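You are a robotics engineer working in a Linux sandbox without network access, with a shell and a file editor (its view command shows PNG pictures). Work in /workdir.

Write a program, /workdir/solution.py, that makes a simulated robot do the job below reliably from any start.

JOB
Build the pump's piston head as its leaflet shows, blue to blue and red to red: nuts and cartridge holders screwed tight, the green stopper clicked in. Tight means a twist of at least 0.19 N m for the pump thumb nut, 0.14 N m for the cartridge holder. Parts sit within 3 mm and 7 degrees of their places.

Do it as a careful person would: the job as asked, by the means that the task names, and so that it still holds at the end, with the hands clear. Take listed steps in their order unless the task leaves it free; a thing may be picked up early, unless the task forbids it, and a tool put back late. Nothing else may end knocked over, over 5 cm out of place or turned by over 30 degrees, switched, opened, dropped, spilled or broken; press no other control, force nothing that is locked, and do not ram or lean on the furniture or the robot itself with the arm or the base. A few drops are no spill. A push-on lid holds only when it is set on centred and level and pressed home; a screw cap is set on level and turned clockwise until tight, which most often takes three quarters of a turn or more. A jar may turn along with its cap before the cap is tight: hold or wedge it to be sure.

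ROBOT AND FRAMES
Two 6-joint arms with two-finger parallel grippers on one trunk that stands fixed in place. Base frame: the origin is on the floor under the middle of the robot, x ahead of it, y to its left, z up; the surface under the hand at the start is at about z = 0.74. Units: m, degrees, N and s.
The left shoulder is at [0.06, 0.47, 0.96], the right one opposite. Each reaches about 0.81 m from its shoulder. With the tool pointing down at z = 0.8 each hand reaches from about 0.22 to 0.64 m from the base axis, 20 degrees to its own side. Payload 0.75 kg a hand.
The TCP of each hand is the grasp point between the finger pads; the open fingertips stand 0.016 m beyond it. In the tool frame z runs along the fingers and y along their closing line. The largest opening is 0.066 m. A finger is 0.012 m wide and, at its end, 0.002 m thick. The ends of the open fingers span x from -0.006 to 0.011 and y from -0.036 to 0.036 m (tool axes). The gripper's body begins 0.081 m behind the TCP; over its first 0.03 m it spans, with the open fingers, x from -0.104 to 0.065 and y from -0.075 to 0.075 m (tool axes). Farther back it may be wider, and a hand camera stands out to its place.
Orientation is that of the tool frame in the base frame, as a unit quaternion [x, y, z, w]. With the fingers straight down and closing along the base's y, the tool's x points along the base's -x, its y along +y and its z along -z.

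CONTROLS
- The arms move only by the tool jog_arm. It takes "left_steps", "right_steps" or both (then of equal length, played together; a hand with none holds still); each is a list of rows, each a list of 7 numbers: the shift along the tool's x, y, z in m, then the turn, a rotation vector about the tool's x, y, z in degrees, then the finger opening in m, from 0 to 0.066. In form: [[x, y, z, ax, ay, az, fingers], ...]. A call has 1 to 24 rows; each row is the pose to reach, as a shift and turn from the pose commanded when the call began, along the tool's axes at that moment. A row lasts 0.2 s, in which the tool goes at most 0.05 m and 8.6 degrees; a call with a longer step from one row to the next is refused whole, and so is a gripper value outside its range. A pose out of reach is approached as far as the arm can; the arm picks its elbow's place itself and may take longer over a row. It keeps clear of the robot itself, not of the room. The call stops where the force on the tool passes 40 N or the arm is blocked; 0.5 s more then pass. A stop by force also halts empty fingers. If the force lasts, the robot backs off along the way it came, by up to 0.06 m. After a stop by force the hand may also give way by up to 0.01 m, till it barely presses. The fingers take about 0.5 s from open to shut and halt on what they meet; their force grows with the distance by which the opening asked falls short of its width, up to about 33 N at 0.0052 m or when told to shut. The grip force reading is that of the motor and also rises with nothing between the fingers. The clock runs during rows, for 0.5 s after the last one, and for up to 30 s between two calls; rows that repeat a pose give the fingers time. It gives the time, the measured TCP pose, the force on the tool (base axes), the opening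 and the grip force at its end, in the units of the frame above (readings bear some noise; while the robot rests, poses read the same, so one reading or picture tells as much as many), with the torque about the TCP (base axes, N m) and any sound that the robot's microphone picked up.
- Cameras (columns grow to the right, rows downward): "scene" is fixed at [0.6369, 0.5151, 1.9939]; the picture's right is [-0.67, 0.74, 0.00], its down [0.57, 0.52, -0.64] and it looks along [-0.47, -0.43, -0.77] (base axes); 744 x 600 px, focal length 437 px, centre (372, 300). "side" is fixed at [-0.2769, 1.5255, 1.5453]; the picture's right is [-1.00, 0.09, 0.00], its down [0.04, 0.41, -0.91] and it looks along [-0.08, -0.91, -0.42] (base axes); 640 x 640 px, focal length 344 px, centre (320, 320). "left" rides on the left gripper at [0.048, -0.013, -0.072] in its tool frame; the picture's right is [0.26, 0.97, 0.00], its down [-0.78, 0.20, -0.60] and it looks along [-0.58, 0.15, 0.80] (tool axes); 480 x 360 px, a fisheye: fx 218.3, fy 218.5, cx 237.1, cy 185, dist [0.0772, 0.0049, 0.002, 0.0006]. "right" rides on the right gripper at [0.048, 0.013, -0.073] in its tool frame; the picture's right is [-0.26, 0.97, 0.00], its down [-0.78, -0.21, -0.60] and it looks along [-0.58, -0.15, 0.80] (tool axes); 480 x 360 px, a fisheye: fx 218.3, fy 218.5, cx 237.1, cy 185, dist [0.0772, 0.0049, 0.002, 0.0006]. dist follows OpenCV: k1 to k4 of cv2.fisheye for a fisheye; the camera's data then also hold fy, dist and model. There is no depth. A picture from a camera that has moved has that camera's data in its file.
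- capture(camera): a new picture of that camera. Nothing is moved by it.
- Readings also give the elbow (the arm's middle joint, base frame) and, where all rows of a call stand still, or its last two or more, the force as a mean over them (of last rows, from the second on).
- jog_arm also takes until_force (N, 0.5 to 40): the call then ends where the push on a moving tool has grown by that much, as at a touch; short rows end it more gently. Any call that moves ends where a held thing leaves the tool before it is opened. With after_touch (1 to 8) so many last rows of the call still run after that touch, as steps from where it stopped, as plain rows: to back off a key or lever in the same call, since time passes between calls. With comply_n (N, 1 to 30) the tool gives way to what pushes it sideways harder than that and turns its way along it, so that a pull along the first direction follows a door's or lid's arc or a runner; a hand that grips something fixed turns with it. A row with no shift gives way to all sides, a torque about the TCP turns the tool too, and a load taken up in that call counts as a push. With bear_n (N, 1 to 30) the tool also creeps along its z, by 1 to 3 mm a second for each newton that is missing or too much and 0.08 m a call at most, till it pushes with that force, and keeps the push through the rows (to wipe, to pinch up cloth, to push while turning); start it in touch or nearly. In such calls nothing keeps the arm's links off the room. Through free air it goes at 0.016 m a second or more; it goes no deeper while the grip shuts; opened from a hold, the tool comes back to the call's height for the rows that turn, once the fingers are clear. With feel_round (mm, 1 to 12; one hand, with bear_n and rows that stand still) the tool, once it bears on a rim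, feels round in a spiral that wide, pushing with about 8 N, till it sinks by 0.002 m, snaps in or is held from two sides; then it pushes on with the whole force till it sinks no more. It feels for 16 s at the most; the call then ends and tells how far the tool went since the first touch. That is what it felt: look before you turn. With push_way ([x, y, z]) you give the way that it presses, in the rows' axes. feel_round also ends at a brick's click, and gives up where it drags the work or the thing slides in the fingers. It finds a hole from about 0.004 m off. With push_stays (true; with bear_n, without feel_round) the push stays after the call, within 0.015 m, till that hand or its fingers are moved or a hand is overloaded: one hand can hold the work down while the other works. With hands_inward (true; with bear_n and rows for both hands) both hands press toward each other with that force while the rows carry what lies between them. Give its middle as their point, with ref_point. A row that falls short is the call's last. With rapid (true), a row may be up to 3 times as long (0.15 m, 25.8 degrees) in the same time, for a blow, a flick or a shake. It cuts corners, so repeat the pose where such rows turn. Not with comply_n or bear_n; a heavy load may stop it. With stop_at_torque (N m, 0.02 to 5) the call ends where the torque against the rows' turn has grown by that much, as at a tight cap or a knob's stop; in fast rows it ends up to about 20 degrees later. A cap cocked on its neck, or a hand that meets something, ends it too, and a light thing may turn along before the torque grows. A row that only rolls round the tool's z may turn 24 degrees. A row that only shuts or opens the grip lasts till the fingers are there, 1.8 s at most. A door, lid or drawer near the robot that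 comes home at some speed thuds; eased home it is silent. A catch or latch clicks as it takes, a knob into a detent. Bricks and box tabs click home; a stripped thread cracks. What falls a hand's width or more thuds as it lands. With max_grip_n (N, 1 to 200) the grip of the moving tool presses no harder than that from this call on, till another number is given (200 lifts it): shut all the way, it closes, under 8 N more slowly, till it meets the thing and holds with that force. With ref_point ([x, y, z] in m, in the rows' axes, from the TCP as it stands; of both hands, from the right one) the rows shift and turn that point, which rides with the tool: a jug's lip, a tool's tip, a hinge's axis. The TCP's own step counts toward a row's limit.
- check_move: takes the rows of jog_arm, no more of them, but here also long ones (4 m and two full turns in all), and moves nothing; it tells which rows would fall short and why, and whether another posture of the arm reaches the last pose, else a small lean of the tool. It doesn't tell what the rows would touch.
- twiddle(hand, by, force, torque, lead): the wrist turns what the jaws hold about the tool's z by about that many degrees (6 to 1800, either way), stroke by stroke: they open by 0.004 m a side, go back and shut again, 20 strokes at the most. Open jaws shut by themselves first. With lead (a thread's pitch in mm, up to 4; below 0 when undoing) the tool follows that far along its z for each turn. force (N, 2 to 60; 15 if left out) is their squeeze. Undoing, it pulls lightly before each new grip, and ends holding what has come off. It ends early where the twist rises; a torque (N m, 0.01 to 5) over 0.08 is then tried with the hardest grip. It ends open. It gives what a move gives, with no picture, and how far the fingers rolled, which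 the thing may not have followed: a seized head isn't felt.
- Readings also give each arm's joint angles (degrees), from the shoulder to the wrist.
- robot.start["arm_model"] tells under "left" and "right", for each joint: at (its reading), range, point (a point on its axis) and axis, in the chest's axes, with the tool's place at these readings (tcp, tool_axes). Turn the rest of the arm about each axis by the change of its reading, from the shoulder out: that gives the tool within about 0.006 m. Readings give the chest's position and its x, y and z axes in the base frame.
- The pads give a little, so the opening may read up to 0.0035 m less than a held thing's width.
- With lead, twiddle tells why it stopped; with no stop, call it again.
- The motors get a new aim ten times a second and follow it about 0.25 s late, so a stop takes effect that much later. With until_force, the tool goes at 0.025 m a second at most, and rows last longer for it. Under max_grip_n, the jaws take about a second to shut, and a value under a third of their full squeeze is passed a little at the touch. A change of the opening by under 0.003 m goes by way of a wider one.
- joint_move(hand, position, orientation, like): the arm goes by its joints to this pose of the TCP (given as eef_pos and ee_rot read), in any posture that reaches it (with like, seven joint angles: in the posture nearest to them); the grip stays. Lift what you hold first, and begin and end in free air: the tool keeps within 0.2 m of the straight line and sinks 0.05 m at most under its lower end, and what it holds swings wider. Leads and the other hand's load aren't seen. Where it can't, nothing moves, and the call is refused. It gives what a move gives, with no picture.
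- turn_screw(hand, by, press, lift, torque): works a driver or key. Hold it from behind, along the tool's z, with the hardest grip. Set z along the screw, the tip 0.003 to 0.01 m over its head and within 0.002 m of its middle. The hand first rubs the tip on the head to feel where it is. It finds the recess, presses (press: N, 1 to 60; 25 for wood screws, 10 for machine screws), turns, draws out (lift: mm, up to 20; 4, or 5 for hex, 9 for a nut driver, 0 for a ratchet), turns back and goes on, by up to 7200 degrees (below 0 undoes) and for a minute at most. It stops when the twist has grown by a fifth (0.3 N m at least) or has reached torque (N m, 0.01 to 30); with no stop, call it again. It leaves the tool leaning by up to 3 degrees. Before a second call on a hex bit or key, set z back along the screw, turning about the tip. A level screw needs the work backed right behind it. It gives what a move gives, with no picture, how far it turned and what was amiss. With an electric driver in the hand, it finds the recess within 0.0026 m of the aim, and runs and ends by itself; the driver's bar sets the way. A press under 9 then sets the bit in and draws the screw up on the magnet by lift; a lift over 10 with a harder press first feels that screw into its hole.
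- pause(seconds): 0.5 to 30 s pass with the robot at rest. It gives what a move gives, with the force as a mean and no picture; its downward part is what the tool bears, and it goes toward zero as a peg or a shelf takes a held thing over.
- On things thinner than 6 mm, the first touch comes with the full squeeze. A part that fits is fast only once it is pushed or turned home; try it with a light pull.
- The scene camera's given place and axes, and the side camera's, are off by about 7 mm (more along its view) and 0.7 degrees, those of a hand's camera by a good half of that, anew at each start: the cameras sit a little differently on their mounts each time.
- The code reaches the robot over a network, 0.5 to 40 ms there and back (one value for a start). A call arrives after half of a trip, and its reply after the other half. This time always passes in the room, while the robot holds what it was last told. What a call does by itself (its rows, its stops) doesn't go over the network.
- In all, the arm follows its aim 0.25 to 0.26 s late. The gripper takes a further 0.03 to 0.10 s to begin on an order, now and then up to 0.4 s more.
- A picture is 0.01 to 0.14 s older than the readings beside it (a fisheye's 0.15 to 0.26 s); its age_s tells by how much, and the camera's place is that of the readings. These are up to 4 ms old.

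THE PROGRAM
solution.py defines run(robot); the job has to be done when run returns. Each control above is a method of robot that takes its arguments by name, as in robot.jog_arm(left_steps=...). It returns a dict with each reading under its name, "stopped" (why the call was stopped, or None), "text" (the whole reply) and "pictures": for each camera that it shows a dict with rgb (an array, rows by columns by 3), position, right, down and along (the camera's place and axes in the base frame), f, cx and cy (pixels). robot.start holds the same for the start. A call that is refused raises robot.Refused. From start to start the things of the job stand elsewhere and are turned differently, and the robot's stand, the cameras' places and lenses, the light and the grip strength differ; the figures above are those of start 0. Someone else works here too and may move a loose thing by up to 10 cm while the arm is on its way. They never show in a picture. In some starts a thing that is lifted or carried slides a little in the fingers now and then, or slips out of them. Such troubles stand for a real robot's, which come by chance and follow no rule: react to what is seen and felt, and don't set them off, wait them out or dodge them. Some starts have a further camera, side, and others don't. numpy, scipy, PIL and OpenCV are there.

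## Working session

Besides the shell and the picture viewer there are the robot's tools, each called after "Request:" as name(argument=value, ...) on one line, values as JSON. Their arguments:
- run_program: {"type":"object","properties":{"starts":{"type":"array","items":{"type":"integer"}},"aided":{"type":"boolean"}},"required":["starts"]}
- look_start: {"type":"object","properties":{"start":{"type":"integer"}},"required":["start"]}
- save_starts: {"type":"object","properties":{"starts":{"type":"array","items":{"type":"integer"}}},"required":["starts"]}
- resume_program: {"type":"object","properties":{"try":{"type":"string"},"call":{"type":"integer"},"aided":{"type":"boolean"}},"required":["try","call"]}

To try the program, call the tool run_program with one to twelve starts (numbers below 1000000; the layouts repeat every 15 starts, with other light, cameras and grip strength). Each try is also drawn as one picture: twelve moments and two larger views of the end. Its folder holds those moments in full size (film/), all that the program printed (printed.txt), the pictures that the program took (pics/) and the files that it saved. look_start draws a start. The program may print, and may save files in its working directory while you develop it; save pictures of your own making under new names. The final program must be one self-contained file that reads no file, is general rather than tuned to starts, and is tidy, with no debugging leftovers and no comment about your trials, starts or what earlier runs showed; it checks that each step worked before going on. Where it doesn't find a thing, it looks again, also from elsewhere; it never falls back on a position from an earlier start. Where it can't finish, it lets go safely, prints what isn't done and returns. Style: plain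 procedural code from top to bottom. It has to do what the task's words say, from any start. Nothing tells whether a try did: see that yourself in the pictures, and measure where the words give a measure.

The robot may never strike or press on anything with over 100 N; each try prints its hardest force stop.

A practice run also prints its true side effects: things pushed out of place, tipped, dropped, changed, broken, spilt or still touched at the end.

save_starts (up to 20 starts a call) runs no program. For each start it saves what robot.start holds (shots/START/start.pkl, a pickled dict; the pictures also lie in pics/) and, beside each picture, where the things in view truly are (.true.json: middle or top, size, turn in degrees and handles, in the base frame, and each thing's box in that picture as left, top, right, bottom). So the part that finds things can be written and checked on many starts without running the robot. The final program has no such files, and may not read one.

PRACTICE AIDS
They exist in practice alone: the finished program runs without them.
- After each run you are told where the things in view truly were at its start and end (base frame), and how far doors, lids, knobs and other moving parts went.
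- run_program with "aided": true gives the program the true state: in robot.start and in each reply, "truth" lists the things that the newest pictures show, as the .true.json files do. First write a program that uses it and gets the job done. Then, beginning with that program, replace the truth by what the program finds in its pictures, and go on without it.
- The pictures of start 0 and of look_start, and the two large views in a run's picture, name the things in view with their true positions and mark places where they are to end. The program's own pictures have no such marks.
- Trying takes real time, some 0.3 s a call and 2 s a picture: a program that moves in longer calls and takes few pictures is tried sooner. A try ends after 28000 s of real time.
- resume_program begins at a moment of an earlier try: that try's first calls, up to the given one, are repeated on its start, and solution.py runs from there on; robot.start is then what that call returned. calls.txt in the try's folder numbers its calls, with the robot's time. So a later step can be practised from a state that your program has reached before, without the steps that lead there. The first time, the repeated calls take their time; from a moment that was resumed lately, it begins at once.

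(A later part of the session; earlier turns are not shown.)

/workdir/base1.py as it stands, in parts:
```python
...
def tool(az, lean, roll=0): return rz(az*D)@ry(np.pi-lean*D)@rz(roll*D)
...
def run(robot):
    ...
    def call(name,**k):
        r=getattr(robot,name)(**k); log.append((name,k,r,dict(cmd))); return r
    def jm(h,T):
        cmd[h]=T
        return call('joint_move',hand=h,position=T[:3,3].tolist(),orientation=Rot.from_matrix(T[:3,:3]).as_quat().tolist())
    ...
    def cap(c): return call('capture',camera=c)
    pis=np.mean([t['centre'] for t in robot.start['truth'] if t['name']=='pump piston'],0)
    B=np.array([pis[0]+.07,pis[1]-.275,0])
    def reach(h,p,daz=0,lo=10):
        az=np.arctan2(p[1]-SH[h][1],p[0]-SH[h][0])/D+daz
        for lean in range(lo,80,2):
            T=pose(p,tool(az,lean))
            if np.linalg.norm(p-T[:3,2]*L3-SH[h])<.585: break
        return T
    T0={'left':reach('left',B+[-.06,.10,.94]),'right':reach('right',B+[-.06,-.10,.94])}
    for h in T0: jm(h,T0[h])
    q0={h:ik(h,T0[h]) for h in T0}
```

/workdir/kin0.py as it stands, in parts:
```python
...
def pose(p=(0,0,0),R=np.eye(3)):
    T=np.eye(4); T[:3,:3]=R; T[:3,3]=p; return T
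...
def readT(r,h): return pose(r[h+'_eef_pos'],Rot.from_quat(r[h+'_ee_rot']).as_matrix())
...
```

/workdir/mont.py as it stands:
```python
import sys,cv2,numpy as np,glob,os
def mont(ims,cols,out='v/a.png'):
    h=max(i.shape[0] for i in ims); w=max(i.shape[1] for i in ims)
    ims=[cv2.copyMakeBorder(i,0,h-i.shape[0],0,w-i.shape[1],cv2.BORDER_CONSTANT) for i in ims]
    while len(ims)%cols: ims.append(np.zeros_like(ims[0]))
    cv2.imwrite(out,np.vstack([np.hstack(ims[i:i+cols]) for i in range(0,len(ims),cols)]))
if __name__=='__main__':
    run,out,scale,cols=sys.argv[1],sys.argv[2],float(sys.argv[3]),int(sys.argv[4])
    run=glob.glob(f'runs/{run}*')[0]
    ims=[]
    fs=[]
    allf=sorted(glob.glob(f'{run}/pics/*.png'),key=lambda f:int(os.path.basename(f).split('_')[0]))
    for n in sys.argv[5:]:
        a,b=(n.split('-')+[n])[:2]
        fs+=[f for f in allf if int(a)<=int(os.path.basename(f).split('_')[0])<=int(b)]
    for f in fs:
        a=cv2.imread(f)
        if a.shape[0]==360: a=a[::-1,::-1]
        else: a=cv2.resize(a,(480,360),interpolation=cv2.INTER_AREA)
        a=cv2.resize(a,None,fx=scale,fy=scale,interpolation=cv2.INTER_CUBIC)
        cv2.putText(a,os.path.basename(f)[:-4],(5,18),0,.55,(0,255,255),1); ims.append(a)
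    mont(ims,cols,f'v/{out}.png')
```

View /workdir/v/a.png

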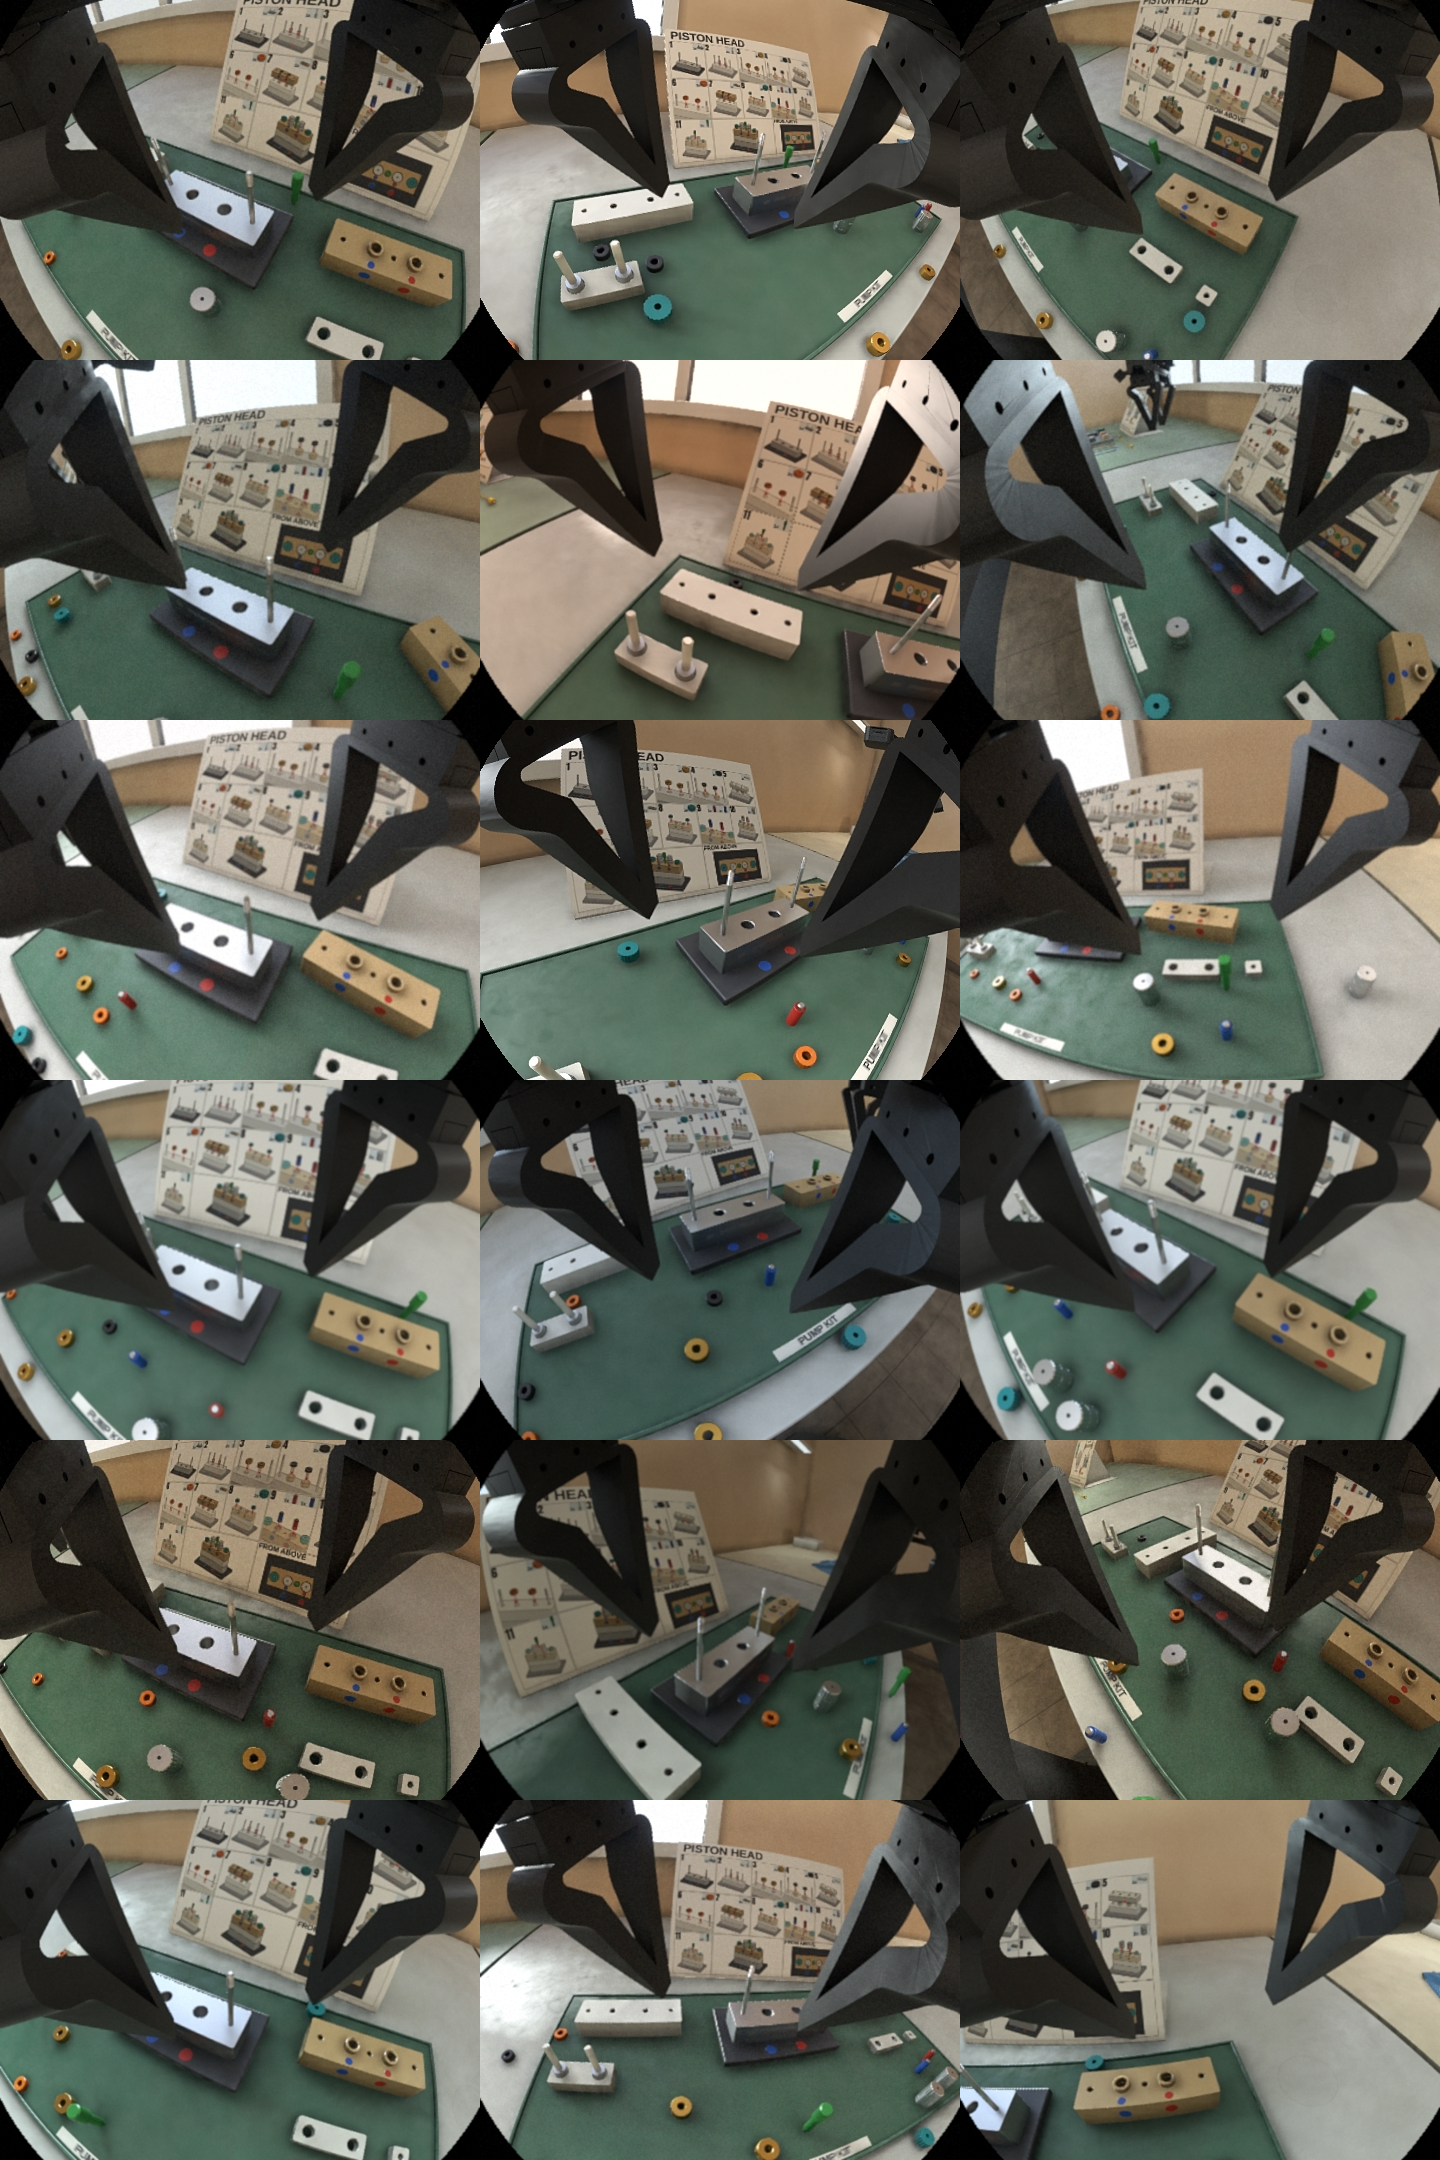

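View /workdir/v/b.png

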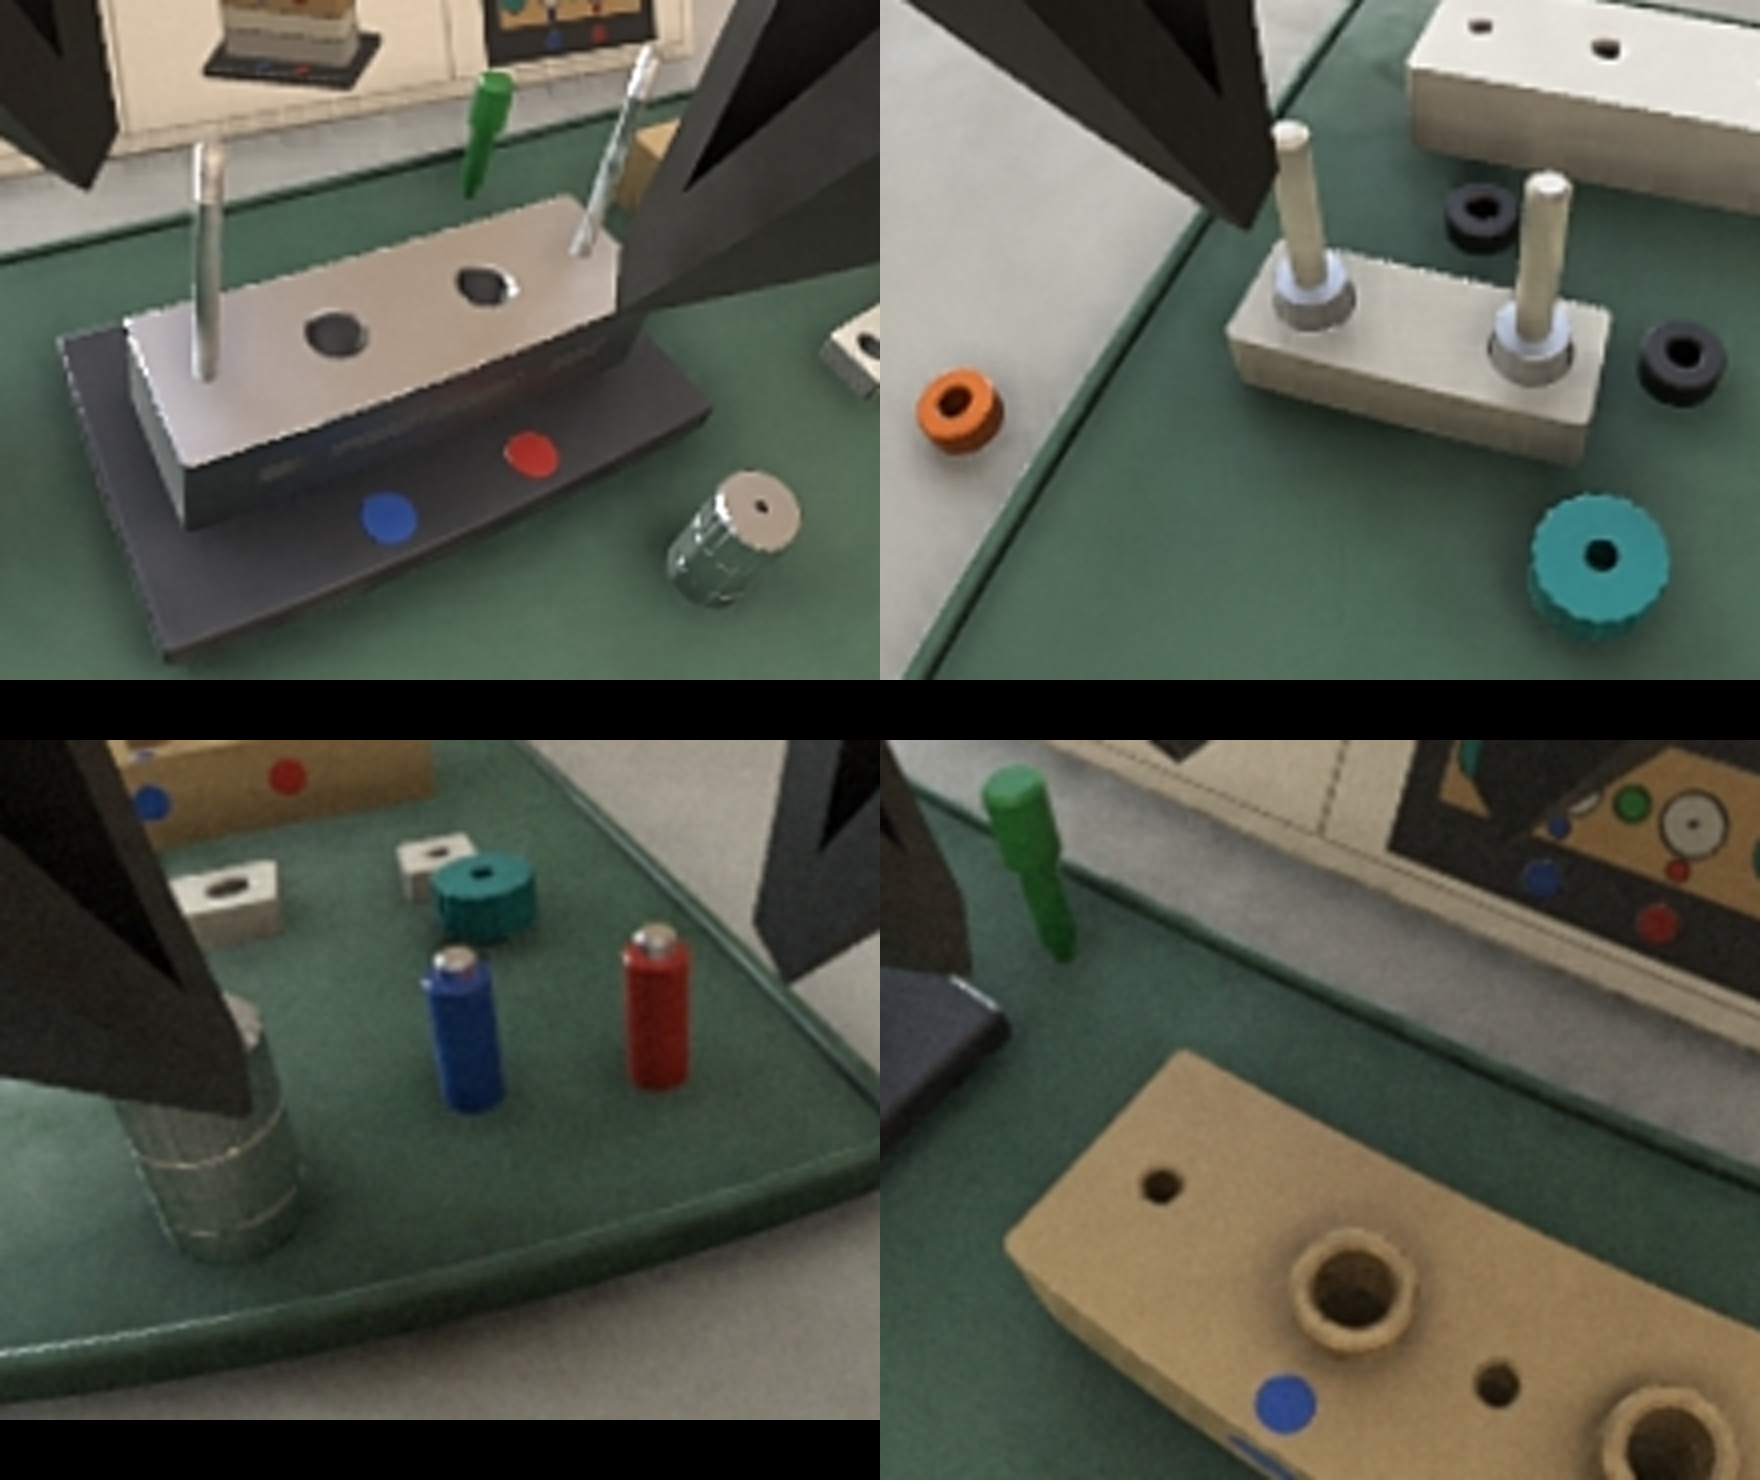

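```bash
cd /workdir; cat > m0.py <<'EOF'
from kin0 import *
import cv2
from scipy.optimize import least_squares
np.set_printoptions(precision=4,suppress=True,linewidth=170)
def proj(pic,C,X):
    P=(X-C[:3,3])@C[:3,:3]; r=np.hypot(P[...,0],P[...,1])+1e-12; th=np.arctan2(r,P[...,2]); t2=th*th; k=pic['dist']
    s=th*(1+t2*(k[0]+t2*(k[1]+t2*(k[2]+t2*k[3]))))/r
    return np.stack([pic['cx']+pic['f']*s*P[...,0],pic['cy']+pic['fy']*s*P[...,1]],-1)
def campose(p): return pose(p['position'],Rot.from_matrix(np.array([p['right'],p['down'],p['along']]).T).as_matrix())
def moved(T,d): return pose(T[:3,3]+d[:3],Rot.from_rotvec(d[3:]).as_matrix()@T[:3,:3])
if __name__=='__main__':
    log=pickle.load(open('runs/002_start0/log.pkl','rb'))
    pics=[list(r['pictures'].values())[0] for n,k,r in log if n=='capture']
    pic=pics[8]
    uv=np.array([(168,655),(712,408),(60,342),(127,322),(187,467),(572,197),(208,143),(650,45),(205,378),(580,252),(336,335),(486,286),(388,517),(532,455),(188,527)])
    uv=np.array([479,359])-((uv+.5)/4-.5+[160,150])
    def pts(v):
        zp,zb,sy,dx,bx,by=v
        return np.array([(-.055,.095,zp),(-.055,-.095,zp),(.055,.095,zp),(bx,by,zb),(-bx,by,zb),(bx,-by,zb),(0,sy,.127),(0,-sy,.127),(0,sy,zb),(0,-sy,zb),(0,.025,zb),(0,-.025,zb),(dx,.025,zp),(dx,-.025,zp),(-bx,by,zp)])+[.505,0,.746]
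    C0=campose(pic)
    f=lambda v:(proj(pic,moved(C0,v[:6]),pts(v[6:]))-uv).ravel()
    s=least_squares(f,np.r_[np.zeros(6),.01,.05,.06,-.04,.025,.078]); print(s.x,s.fun.std())
    C=moved(C0,s.x[:6])
    X,Y=np.meshgrid(np.arange(.2,-.3,-.0006),np.arange(.4,-.4,-.0006),indexing='ij')
    m=proj(pic,C,np.stack([X+.505,Y,0*X+.746],-1)).astype('f4')
    im=cv2.remap(pic['rgb'][...,::-1].copy(),m[...,0],m[...,1],cv2.INTER_CUBIC)
    for x in np.arange(-.3,.2,.05):
        for y in np.arange(-.35,.4,.05): cv2.circle(im,(int((.4-y)/.0006),int((.2-x)/.0006)),2,(0,0,255),-1)
    cv2.imwrite('v/a.png',im)
EOF
python3 m0.py; python3 - <<'EOF'
import pickle,cv2,numpy as np
from mont import mont
from m0 import *
ims=[]
for h in ('left','right'):
    A=[]
    for s in range(15):
        d=pickle.load(open(f'shots/{s}/start.pkl','rb')); A.append(d['pictures'][h]['rgb'].astype(float))
        if s<3:
            M=np.linalg.inv(readT(d,h))@campose(d['pictures'][h]); print(h,M[:3].ravel(),d['pictures'][h]['cx'],d['pictures'][h]['dist'])
    ims.append(cv2.resize((255*(np.mean(A,0)/255)**.6).astype('u1')[...,::-1],None,fx=2,fy=2))
mont(ims,2,'v/b.png')
EOF
```

```text
[-0.0066  0.0123  0.0099 -0.0047  0.0083 -0.0021  0.0118  0.0479  0.0637 -0.0411  0.0238  0.0783] 0.46660641327579755
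left [ 0.2546 -0.7758 -0.5773  0.048   0.967   0.2047  0.1514 -0.0121  0.0008 -0.5969  0.8023 -0.0728] 237.1 [0.0772 0.0049 0.002  0.0006]
left [ 0.2554 -0.7754 -0.5774  0.0489  0.9668  0.2033  0.1547 -0.0125 -0.0026 -0.5978  0.8016 -0.073 ] 237.1 [0.0772 0.0049 0.002  0.0006]
left [ 0.2567 -0.7754 -0.577   0.0479  0.9665  0.207   0.1518 -0.0121  0.0017 -0.5966  0.8025 -0.0731] 237.1 [0.0772 0.0049 0.002  0.0006]
right [-0.2574 -0.7758 -0.5761  0.0485  0.9663 -0.2057 -0.1548  0.0122  0.0016 -0.5965  0.8026 -0.0727] 237.1 [0.0772 0.0049 0.002  0.0006]
right [-0.2573 -0.7746 -0.5778  0.0479  0.9663 -0.2067 -0.1532  0.0123 -0.0008 -0.5978  0.8017 -0.0726] 237.1 [0.0772 0.0049 0.002  0.0006]
right [-0.2556 -0.7751 -0.5778  0.0484  0.9668 -0.2048 -0.153   0.0118  0.0002 -0.5977  0.8017 -0.0731] 237.1 [0.0772 0.0049 0.002  0.0006]
```

View /workdir/v/a.png

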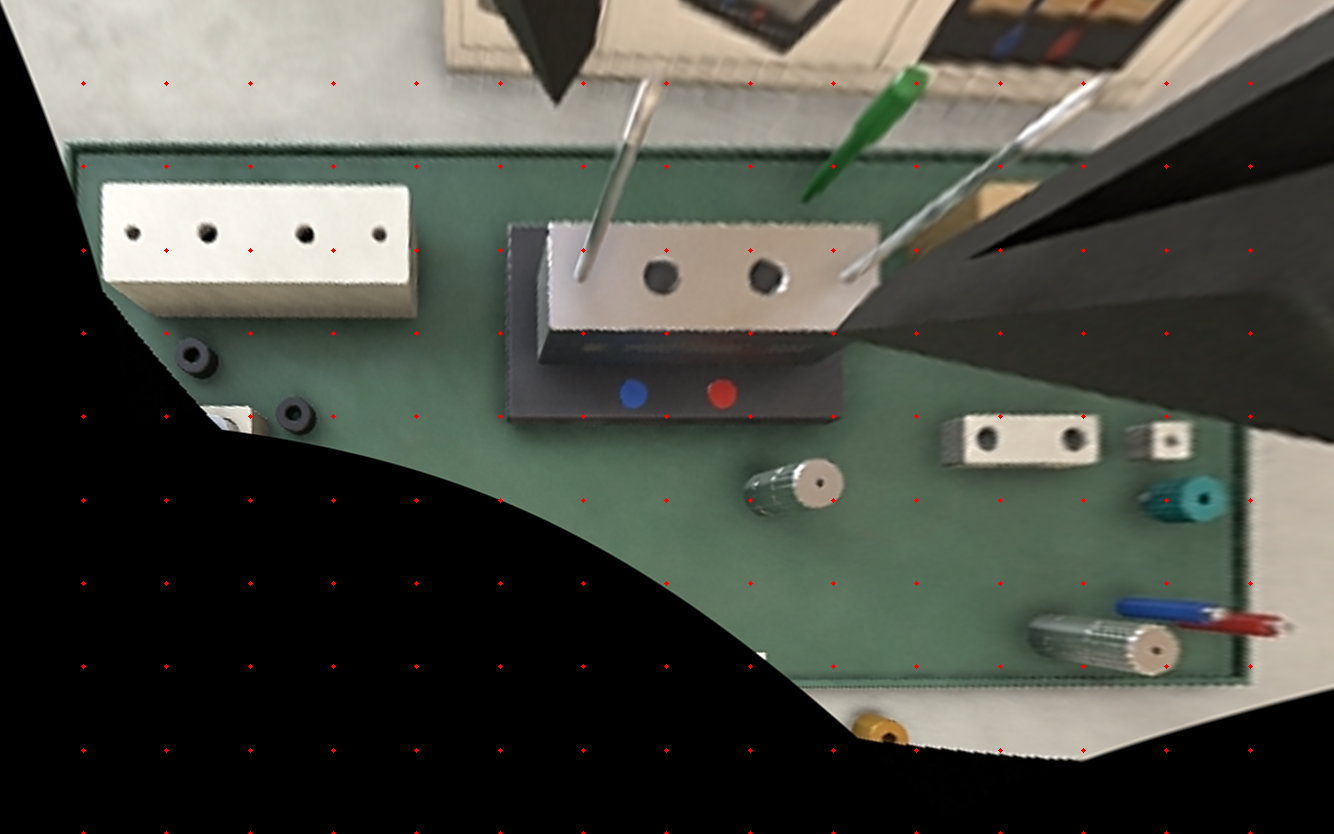

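View /workdir/v/b.png

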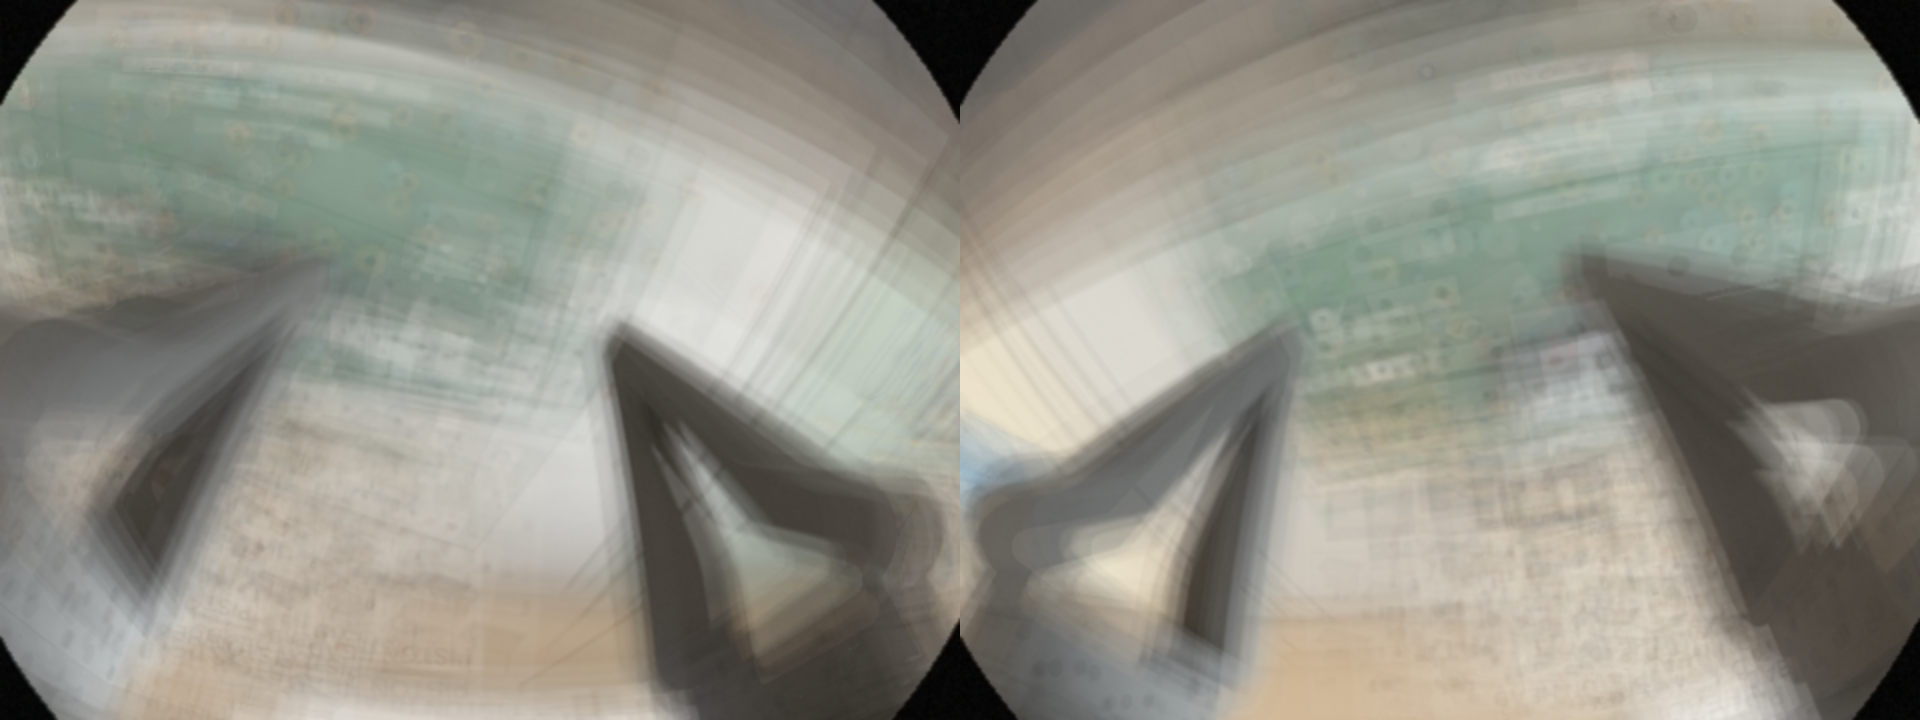

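```bash
cd /workdir; python3 - <<'EOF'
s=open('base1.py').read()
i=s.index("    T0={'left'")
s=s[:i]+'''    def grip(w): call('jog_arm',left_steps=[[0]*6+[w]]*3,right_steps=[[0]*6+[w]]*3)
    def go(h,p,az,lean):
        jm(h,pose(p,tool(az,lean))); call('pause',seconds=.5); cap(h)
    jm('left',pose([.45,.52,.87],tool(10,-15))); jm('right',pose([.45,-.52,.87],tool(-10,-15)))
    for w in (.066,.045,.026,.012,0):
        grip(w); cap('left'); cap('right')
    grip(.066)
    if abs(B[0]-.51)<.01 and abs(B[1])<.01:
        go('left',[.42,.25,.90],0,35);go('left',[.44,.25,.835],0,45);go('left',[.44,.25,.95],0,45)
        go('left',[.49,.075,.92],-40,45);go('left',[.505,.064,.885],-40,50);go('left',[.49,.075,.94],-40,45)
        go('left',[.47,.05,.94],-40,20);go('left',[.46,.0,.88],-20,30);go('left',[.49,.01,.85],-20,35);go('left',[.44,.05,.94],-40,20)
        go('left',[.27,.045,.90],-60,20);go('left',[.265,.04,.80],-60,20);go('left',[.27,.045,.92],-60,20)
        go('left',[.37,.02,.95],0,60)
        go('right',[.37,-.12,.96],90,55);go('right',[.35,-.07,.96],90,55);go('right',[.40,-.2,.96],60,45)
        go('right',[.56,-.11,.90],50,40);go('right',[.57,-.105,.85],50,40);go('right',[.56,-.11,.92],50,40)
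        go('right',[.40,-.06,.9],40,30);go('right',[.405,-.065,.815],40,35)
    pickle.dump((robot.start,log),open('log.pkl','wb'))
'''
open('solution.py','w').write(s)
EOF
```

```text
(no output)
```

Request:
run_program(starts=[0,2,3,5], aided=true)

```text
start 0: the program crashed; ended at 59 s after 79 calls; force stops 0; side effects: none; picture: runs/005_start0/film.png
truly, at the start (base frame, m): pump piston middle [0.44, 0.3, 0.78], turned -90.0 degrees; guide bush middle [0.261, 0.045, 0.746], turned -16.0 degrees; wash seal middle [0.455, 0.216, 0.75], turned 18.0 degrees; piston seal middle [0.394, 0.378, 0.744], turned -123.0 degrees; pump piston middle [0.44, 0.25, 0.78], turned -90.0 degrees; guide bush middle [0.265, -0.129, 0.746], turned -71.0 degrees; wash seal middle [0.488, 0.273, 0.75], turned -80.0 degrees; piston seal middle [0.311, 0.186, 0.75], turned 64.0 degrees; wash housing middle [0.54, 0.225, 0.761], turned -90.0 degrees; pump head middle [0.54, -0.225, 0.767], turned -90.0 degrees; inlet check cartridge middle [0.342, -0.278, 0.762], turned -88.0 degrees; outlet check cartridge middle [0.335, -0.313, 0.762], turned 106.0 degrees; pump thumb nut middle [0.398, 0.227, 0.754], turned -95.0 degrees; cartridge holder middle [0.41, -0.06, 0.765], turned 156.0 degrees; pump thumb nut middle [0.405, -0.296, 0.754], turned 26.0 degrees; cartridge holder middle [0.325, -0.232, 0.765], turned -51.0 degrees
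truly, at the end (base frame, m): pump piston middle [0.44, 0.3, 0.78], turned -90.0 degrees; guide bush middle [0.261, 0.045, 0.746], turned -16.0 degrees; wash seal middle [0.455, 0.216, 0.75], turned 18.0 degrees; piston seal middle [0.394, 0.378, 0.744], turned -123.0 degrees; pump piston middle [0.44, 0.25, 0.78], turned -90.0 degrees; wash seal middle [0.488, 0.273, 0.75], turned -80.0 degrees; piston seal middle [0.311, 0.186, 0.75], turned 64.0 degrees; wash housing middle [0.54, 0.225, 0.761], turned -90.0 degrees; pump head middle [0.54, -0.225, 0.767], turned -90.0 degrees; pump thumb nut middle [0.398, 0.227, 0.754], turned -95.0 degrees; cartridge holder middle [0.41, -0.06, 0.765], turned 156.0 degrees; pump thumb nut middle [0.405, -0.296, 0.754], turned 26.0 degrees; cartridge holder middle [0.325, -0.232, 0.765], turned -51.0 degrees; purge stopper middle [0.587, -0.084, 0.776], turned 64.0 degrees; pump drive block middle [0.505, 0.0, 0.809], turned -90.0 degrees; piston head leaflet middle [0.752, -0.084, 0.873], turned -93.0 degrees
Traceback (most recent call last):
  File "solution.py", line 75, in run
    go('right',[.40,-.06,.9],40,30);go('right',[.405,-.065,.815],40,35)
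    ~~^^^^^^^^^^^^^^^^^^^^^^^^^^^^^
  File "solution.py", line 62, in go
    jm(h,pose(p,tool(az,lean))); call('pause',seconds=.5); cap(h)
    ~~^^^^^^^^^^^^^^^^^^^^^^^^^
  File "solution.py", line 39, in jm
    return call('joint_move',hand=h,position=T[:3,3].tolist(),orientation=Rot.from_matrix(T[:3,:3]).as_quat().tolist())
  File "solution.py", line 36, in call
    r=getattr(robot,name)(**k); log.append((name,k,r,dict(cmd))); return r
Refused: it found no way there; nothing moved

start 2: the program ran to its end; ended at 12 s after 18 calls; force stops 0; side effects: none; picture: runs/005_start2/film.png
truly, at the start (base frame, m): pump piston middle [0.49, 0.4, 0.78], turned -90.0 degrees; guide bush middle [0.401, 0.378, 0.752], turned 53.0 degrees; wash seal middle [0.331, 0.289, 0.744], turned 12.0 degrees; piston seal middle [0.308, 0.008, 0.744], turned 41.0 degrees; pump piston middle [0.49, 0.35, 0.78], turned -90.0 degrees; guide bush middle [0.313, 0.24, 0.746], turned -9.0 degrees; wash seal middle [0.639, 0.346, 0.75], turned -137.0 degrees; piston seal middle [0.313, 0.364, 0.744], turned 170.0 degrees; wash housing middle [0.577, 0.336, 0.761], turned 89.0 degrees; pump head middle [0.582, -0.172, 0.767], turned -137.0 degrees; inlet check cartridge middle [0.499, -0.298, 0.756], turned -47.0 degrees; outlet check cartridge middle [0.474, -0.226, 0.762], turned -146.0 degrees; pump thumb nut middle [0.403, 0.314, 0.754], turned 125.0 degrees; cartridge holder middle [0.409, -0.124, 0.765], turned -15.0 degrees; pump thumb nut middle [0.36, -0.008, 0.754], turned 169.0 degrees; cartridge holder middle [0.416, 0.054, 0.765], turned 149.0 degrees
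truly, at the end (base frame, m): pump piston middle [0.49, 0.4, 0.78], turned -90.0 degrees; guide bush middle [0.401, 0.378, 0.752], turned 53.0 degrees; wash seal middle [0.331, 0.289, 0.744], turned 12.0 degrees; pump piston middle [0.49, 0.35, 0.78], turned -90.0 degrees; guide bush middle [0.313, 0.24, 0.746], turned -9.0 degrees; wash seal middle [0.639, 0.346, 0.75], turned -137.0 degrees; piston seal middle [0.313, 0.364, 0.744], turned 170.0 degrees; wash housing middle [0.577, 0.336, 0.761], turned 89.0 degrees; pump head middle [0.582, -0.172, 0.767], turned -137.0 degrees; inlet check cartridge middle [0.499, -0.298, 0.756], turned -47.0 degrees; outlet check cartridge middle [0.474, -0.226, 0.762], turned -146.0 degrees; pump thumb nut middle [0.403, 0.314, 0.754], turned 125.0 degrees; cartridge holder middle [0.409, -0.124, 0.765], turned -15.0 degrees; pump thumb nut middle [0.36, -0.008, 0.754], turned 169.0 degrees; cartridge holder middle [0.416, 0.054, 0.765], turned 149.0 degrees; purge stopper middle [0.534, -0.05, 0.776], turned 132.0 degrees

start 3: the program ran to its end; ended at 11 s after 18 calls; force stops 0; side effects: none; picture: runs/005_start3/film.png
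truly, at the start (base frame, m): pump piston middle [0.49, 0.35, 0.78], turned -90.0 degrees; guide bush middle [0.425, 0.178, 0.752], turned -14.0 degrees; wash seal middle [0.307, 0.148, 0.744], turned -7.0 degrees; piston seal middle [0.43, 0.276, 0.75], turned -153.0 degrees; pump piston middle [0.49, 0.3, 0.78], turned -90.0 degrees; guide bush middle [0.381, -0.137, 0.752], turned -91.0 degrees; wash seal middle [0.391, 0.46, 0.744], turned -13.0 degrees; piston seal middle [0.412, 0.119, 0.75], turned 165.0 degrees; wash housing middle [0.528, 0.474, 0.755], turned 5.0 degrees; pump head middle [0.589, -0.144, 0.767], turned -105.0 degrees; inlet check cartridge middle [0.397, -0.204, 0.762], turned -146.0 degrees; outlet check cartridge middle [0.447, 0.097, 0.762], turned 126.0 degrees; pump thumb nut middle [0.31, 0.201, 0.748], turned -10.0 degrees; cartridge holder middle [0.444, -0.106, 0.765], turned 149.0 degrees; pump thumb nut middle [0.617, 0.205, 0.754], turned 95.0 degrees; cartridge holder middle [0.445, -0.377, 0.759], turned 144.0 degrees
truly, at the end (base frame, m): pump piston middle [0.49, 0.35, 0.78], turned -90.0 degrees; guide bush middle [0.425, 0.178, 0.752], turned -14.0 degrees; piston seal middle [0.43, 0.276, 0.75], turned -153.0 degrees; pump piston middle [0.49, 0.3, 0.78], turned -90.0 degrees; guide bush middle [0.381, -0.137, 0.752], turned -91.0 degrees; wash seal middle [0.391, 0.46, 0.744], turned -13.0 degrees; wash housing middle [0.528, 0.474, 0.755], turned 5.0 degrees; pump head middle [0.589, -0.144, 0.767], turned -105.0 degrees; pump thumb nut middle [0.31, 0.201, 0.748], turned -10.0 degrees; cartridge holder middle [0.444, -0.106, 0.765], turned 149.0 degrees; pump thumb nut middle [0.617, 0.205, 0.754], turned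 95.0 degrees; cartridge holder middle [0.445, -0.377, 0.759], turned 144.0 degrees; purge stopper middle [0.46, -0.203, 0.776], turned 37.0 degrees

start 5: the program ran to its end; ended at 12 s after 18 calls; force stops 0; side effects: none; picture: runs/005_start5/film.png
truly, at the start (base frame, m): pump piston middle [0.49, 0.3, 0.78], turned -90.0 degrees; guide bush middle [0.401, 0.128, 0.752], turned 27.0 degrees; wash seal middle [0.426, 0.329, 0.75], turned -80.0 degrees; piston seal middle [0.37, 0.325, 0.75], turned -46.0 degrees; pump piston middle [0.49, 0.25, 0.78], turned -90.0 degrees; guide bush middle [0.323, 0.152, 0.746], turned -3.0 degrees; wash seal middle [0.454, 0.084, 0.75], turned 56.0 degrees; piston seal middle [0.532, 0.26, 0.75], turned 66.0 degrees; wash housing middle [0.59, 0.225, 0.761], turned -90.0 degrees; pump head middle [0.59, -0.225, 0.767], turned -90.0 degrees; inlet check cartridge middle [0.444, 0.011, 0.762], turned 16.0 degrees; outlet check cartridge middle [0.445, -0.094, 0.762], turned 117.0 degrees; pump thumb nut middle [0.328, -0.024, 0.748], turned -82.0 degrees; cartridge holder middle [0.393, -0.053, 0.765], turned -122.0 degrees; pump thumb nut middle [0.437, -0.294, 0.754], turned 42.0 degrees; cartridge holder middle [0.39, -0.103, 0.765], turned -29.0 degrees
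truly, at the end (base frame, m): pump piston middle [0.49, 0.3, 0.78], turned -90.0 degrees; guide bush middle [0.401, 0.128, 0.752], turned 27.0 degrees; wash seal middle [0.426, 0.329, 0.75], turned -80.0 degrees; piston seal middle [0.37, 0.325, 0.75], turned -46.0 degrees; pump piston middle [0.49, 0.25, 0.78], turned -90.0 degrees; guide bush middle [0.323, 0.152, 0.746], turned -3.0 degrees; wash seal middle [0.454, 0.084, 0.75], turned 56.0 degrees; piston seal middle [0.532, 0.26, 0.75], turned 66.0 degrees; wash housing middle [0.59, 0.225, 0.761], turned -90.0 degrees; pump head middle [0.59, -0.225, 0.767], turned -90.0 degrees; inlet check cartridge middle [0.444, 0.011, 0.762], turned 16.0 degrees; outlet check cartridge middle [0.445, -0.094, 0.762], turned 117.0 degrees; pump thumb nut middle [0.328, -0.024, 0.748], turned -82.0 degrees; cartridge holder middle [0.393, -0.053, 0.765], turned -122.0 degrees; pump thumb nut middle [0.437, -0.294, 0.754], turned 42.0 degrees; cartridge holder middle [0.39, -0.103, 0.765], turned -29.0 degrees
```

```bash
cd /workdir; python3 mont.py 005_start0 a 0.8 5 1-200
```

```text
(no output)
```

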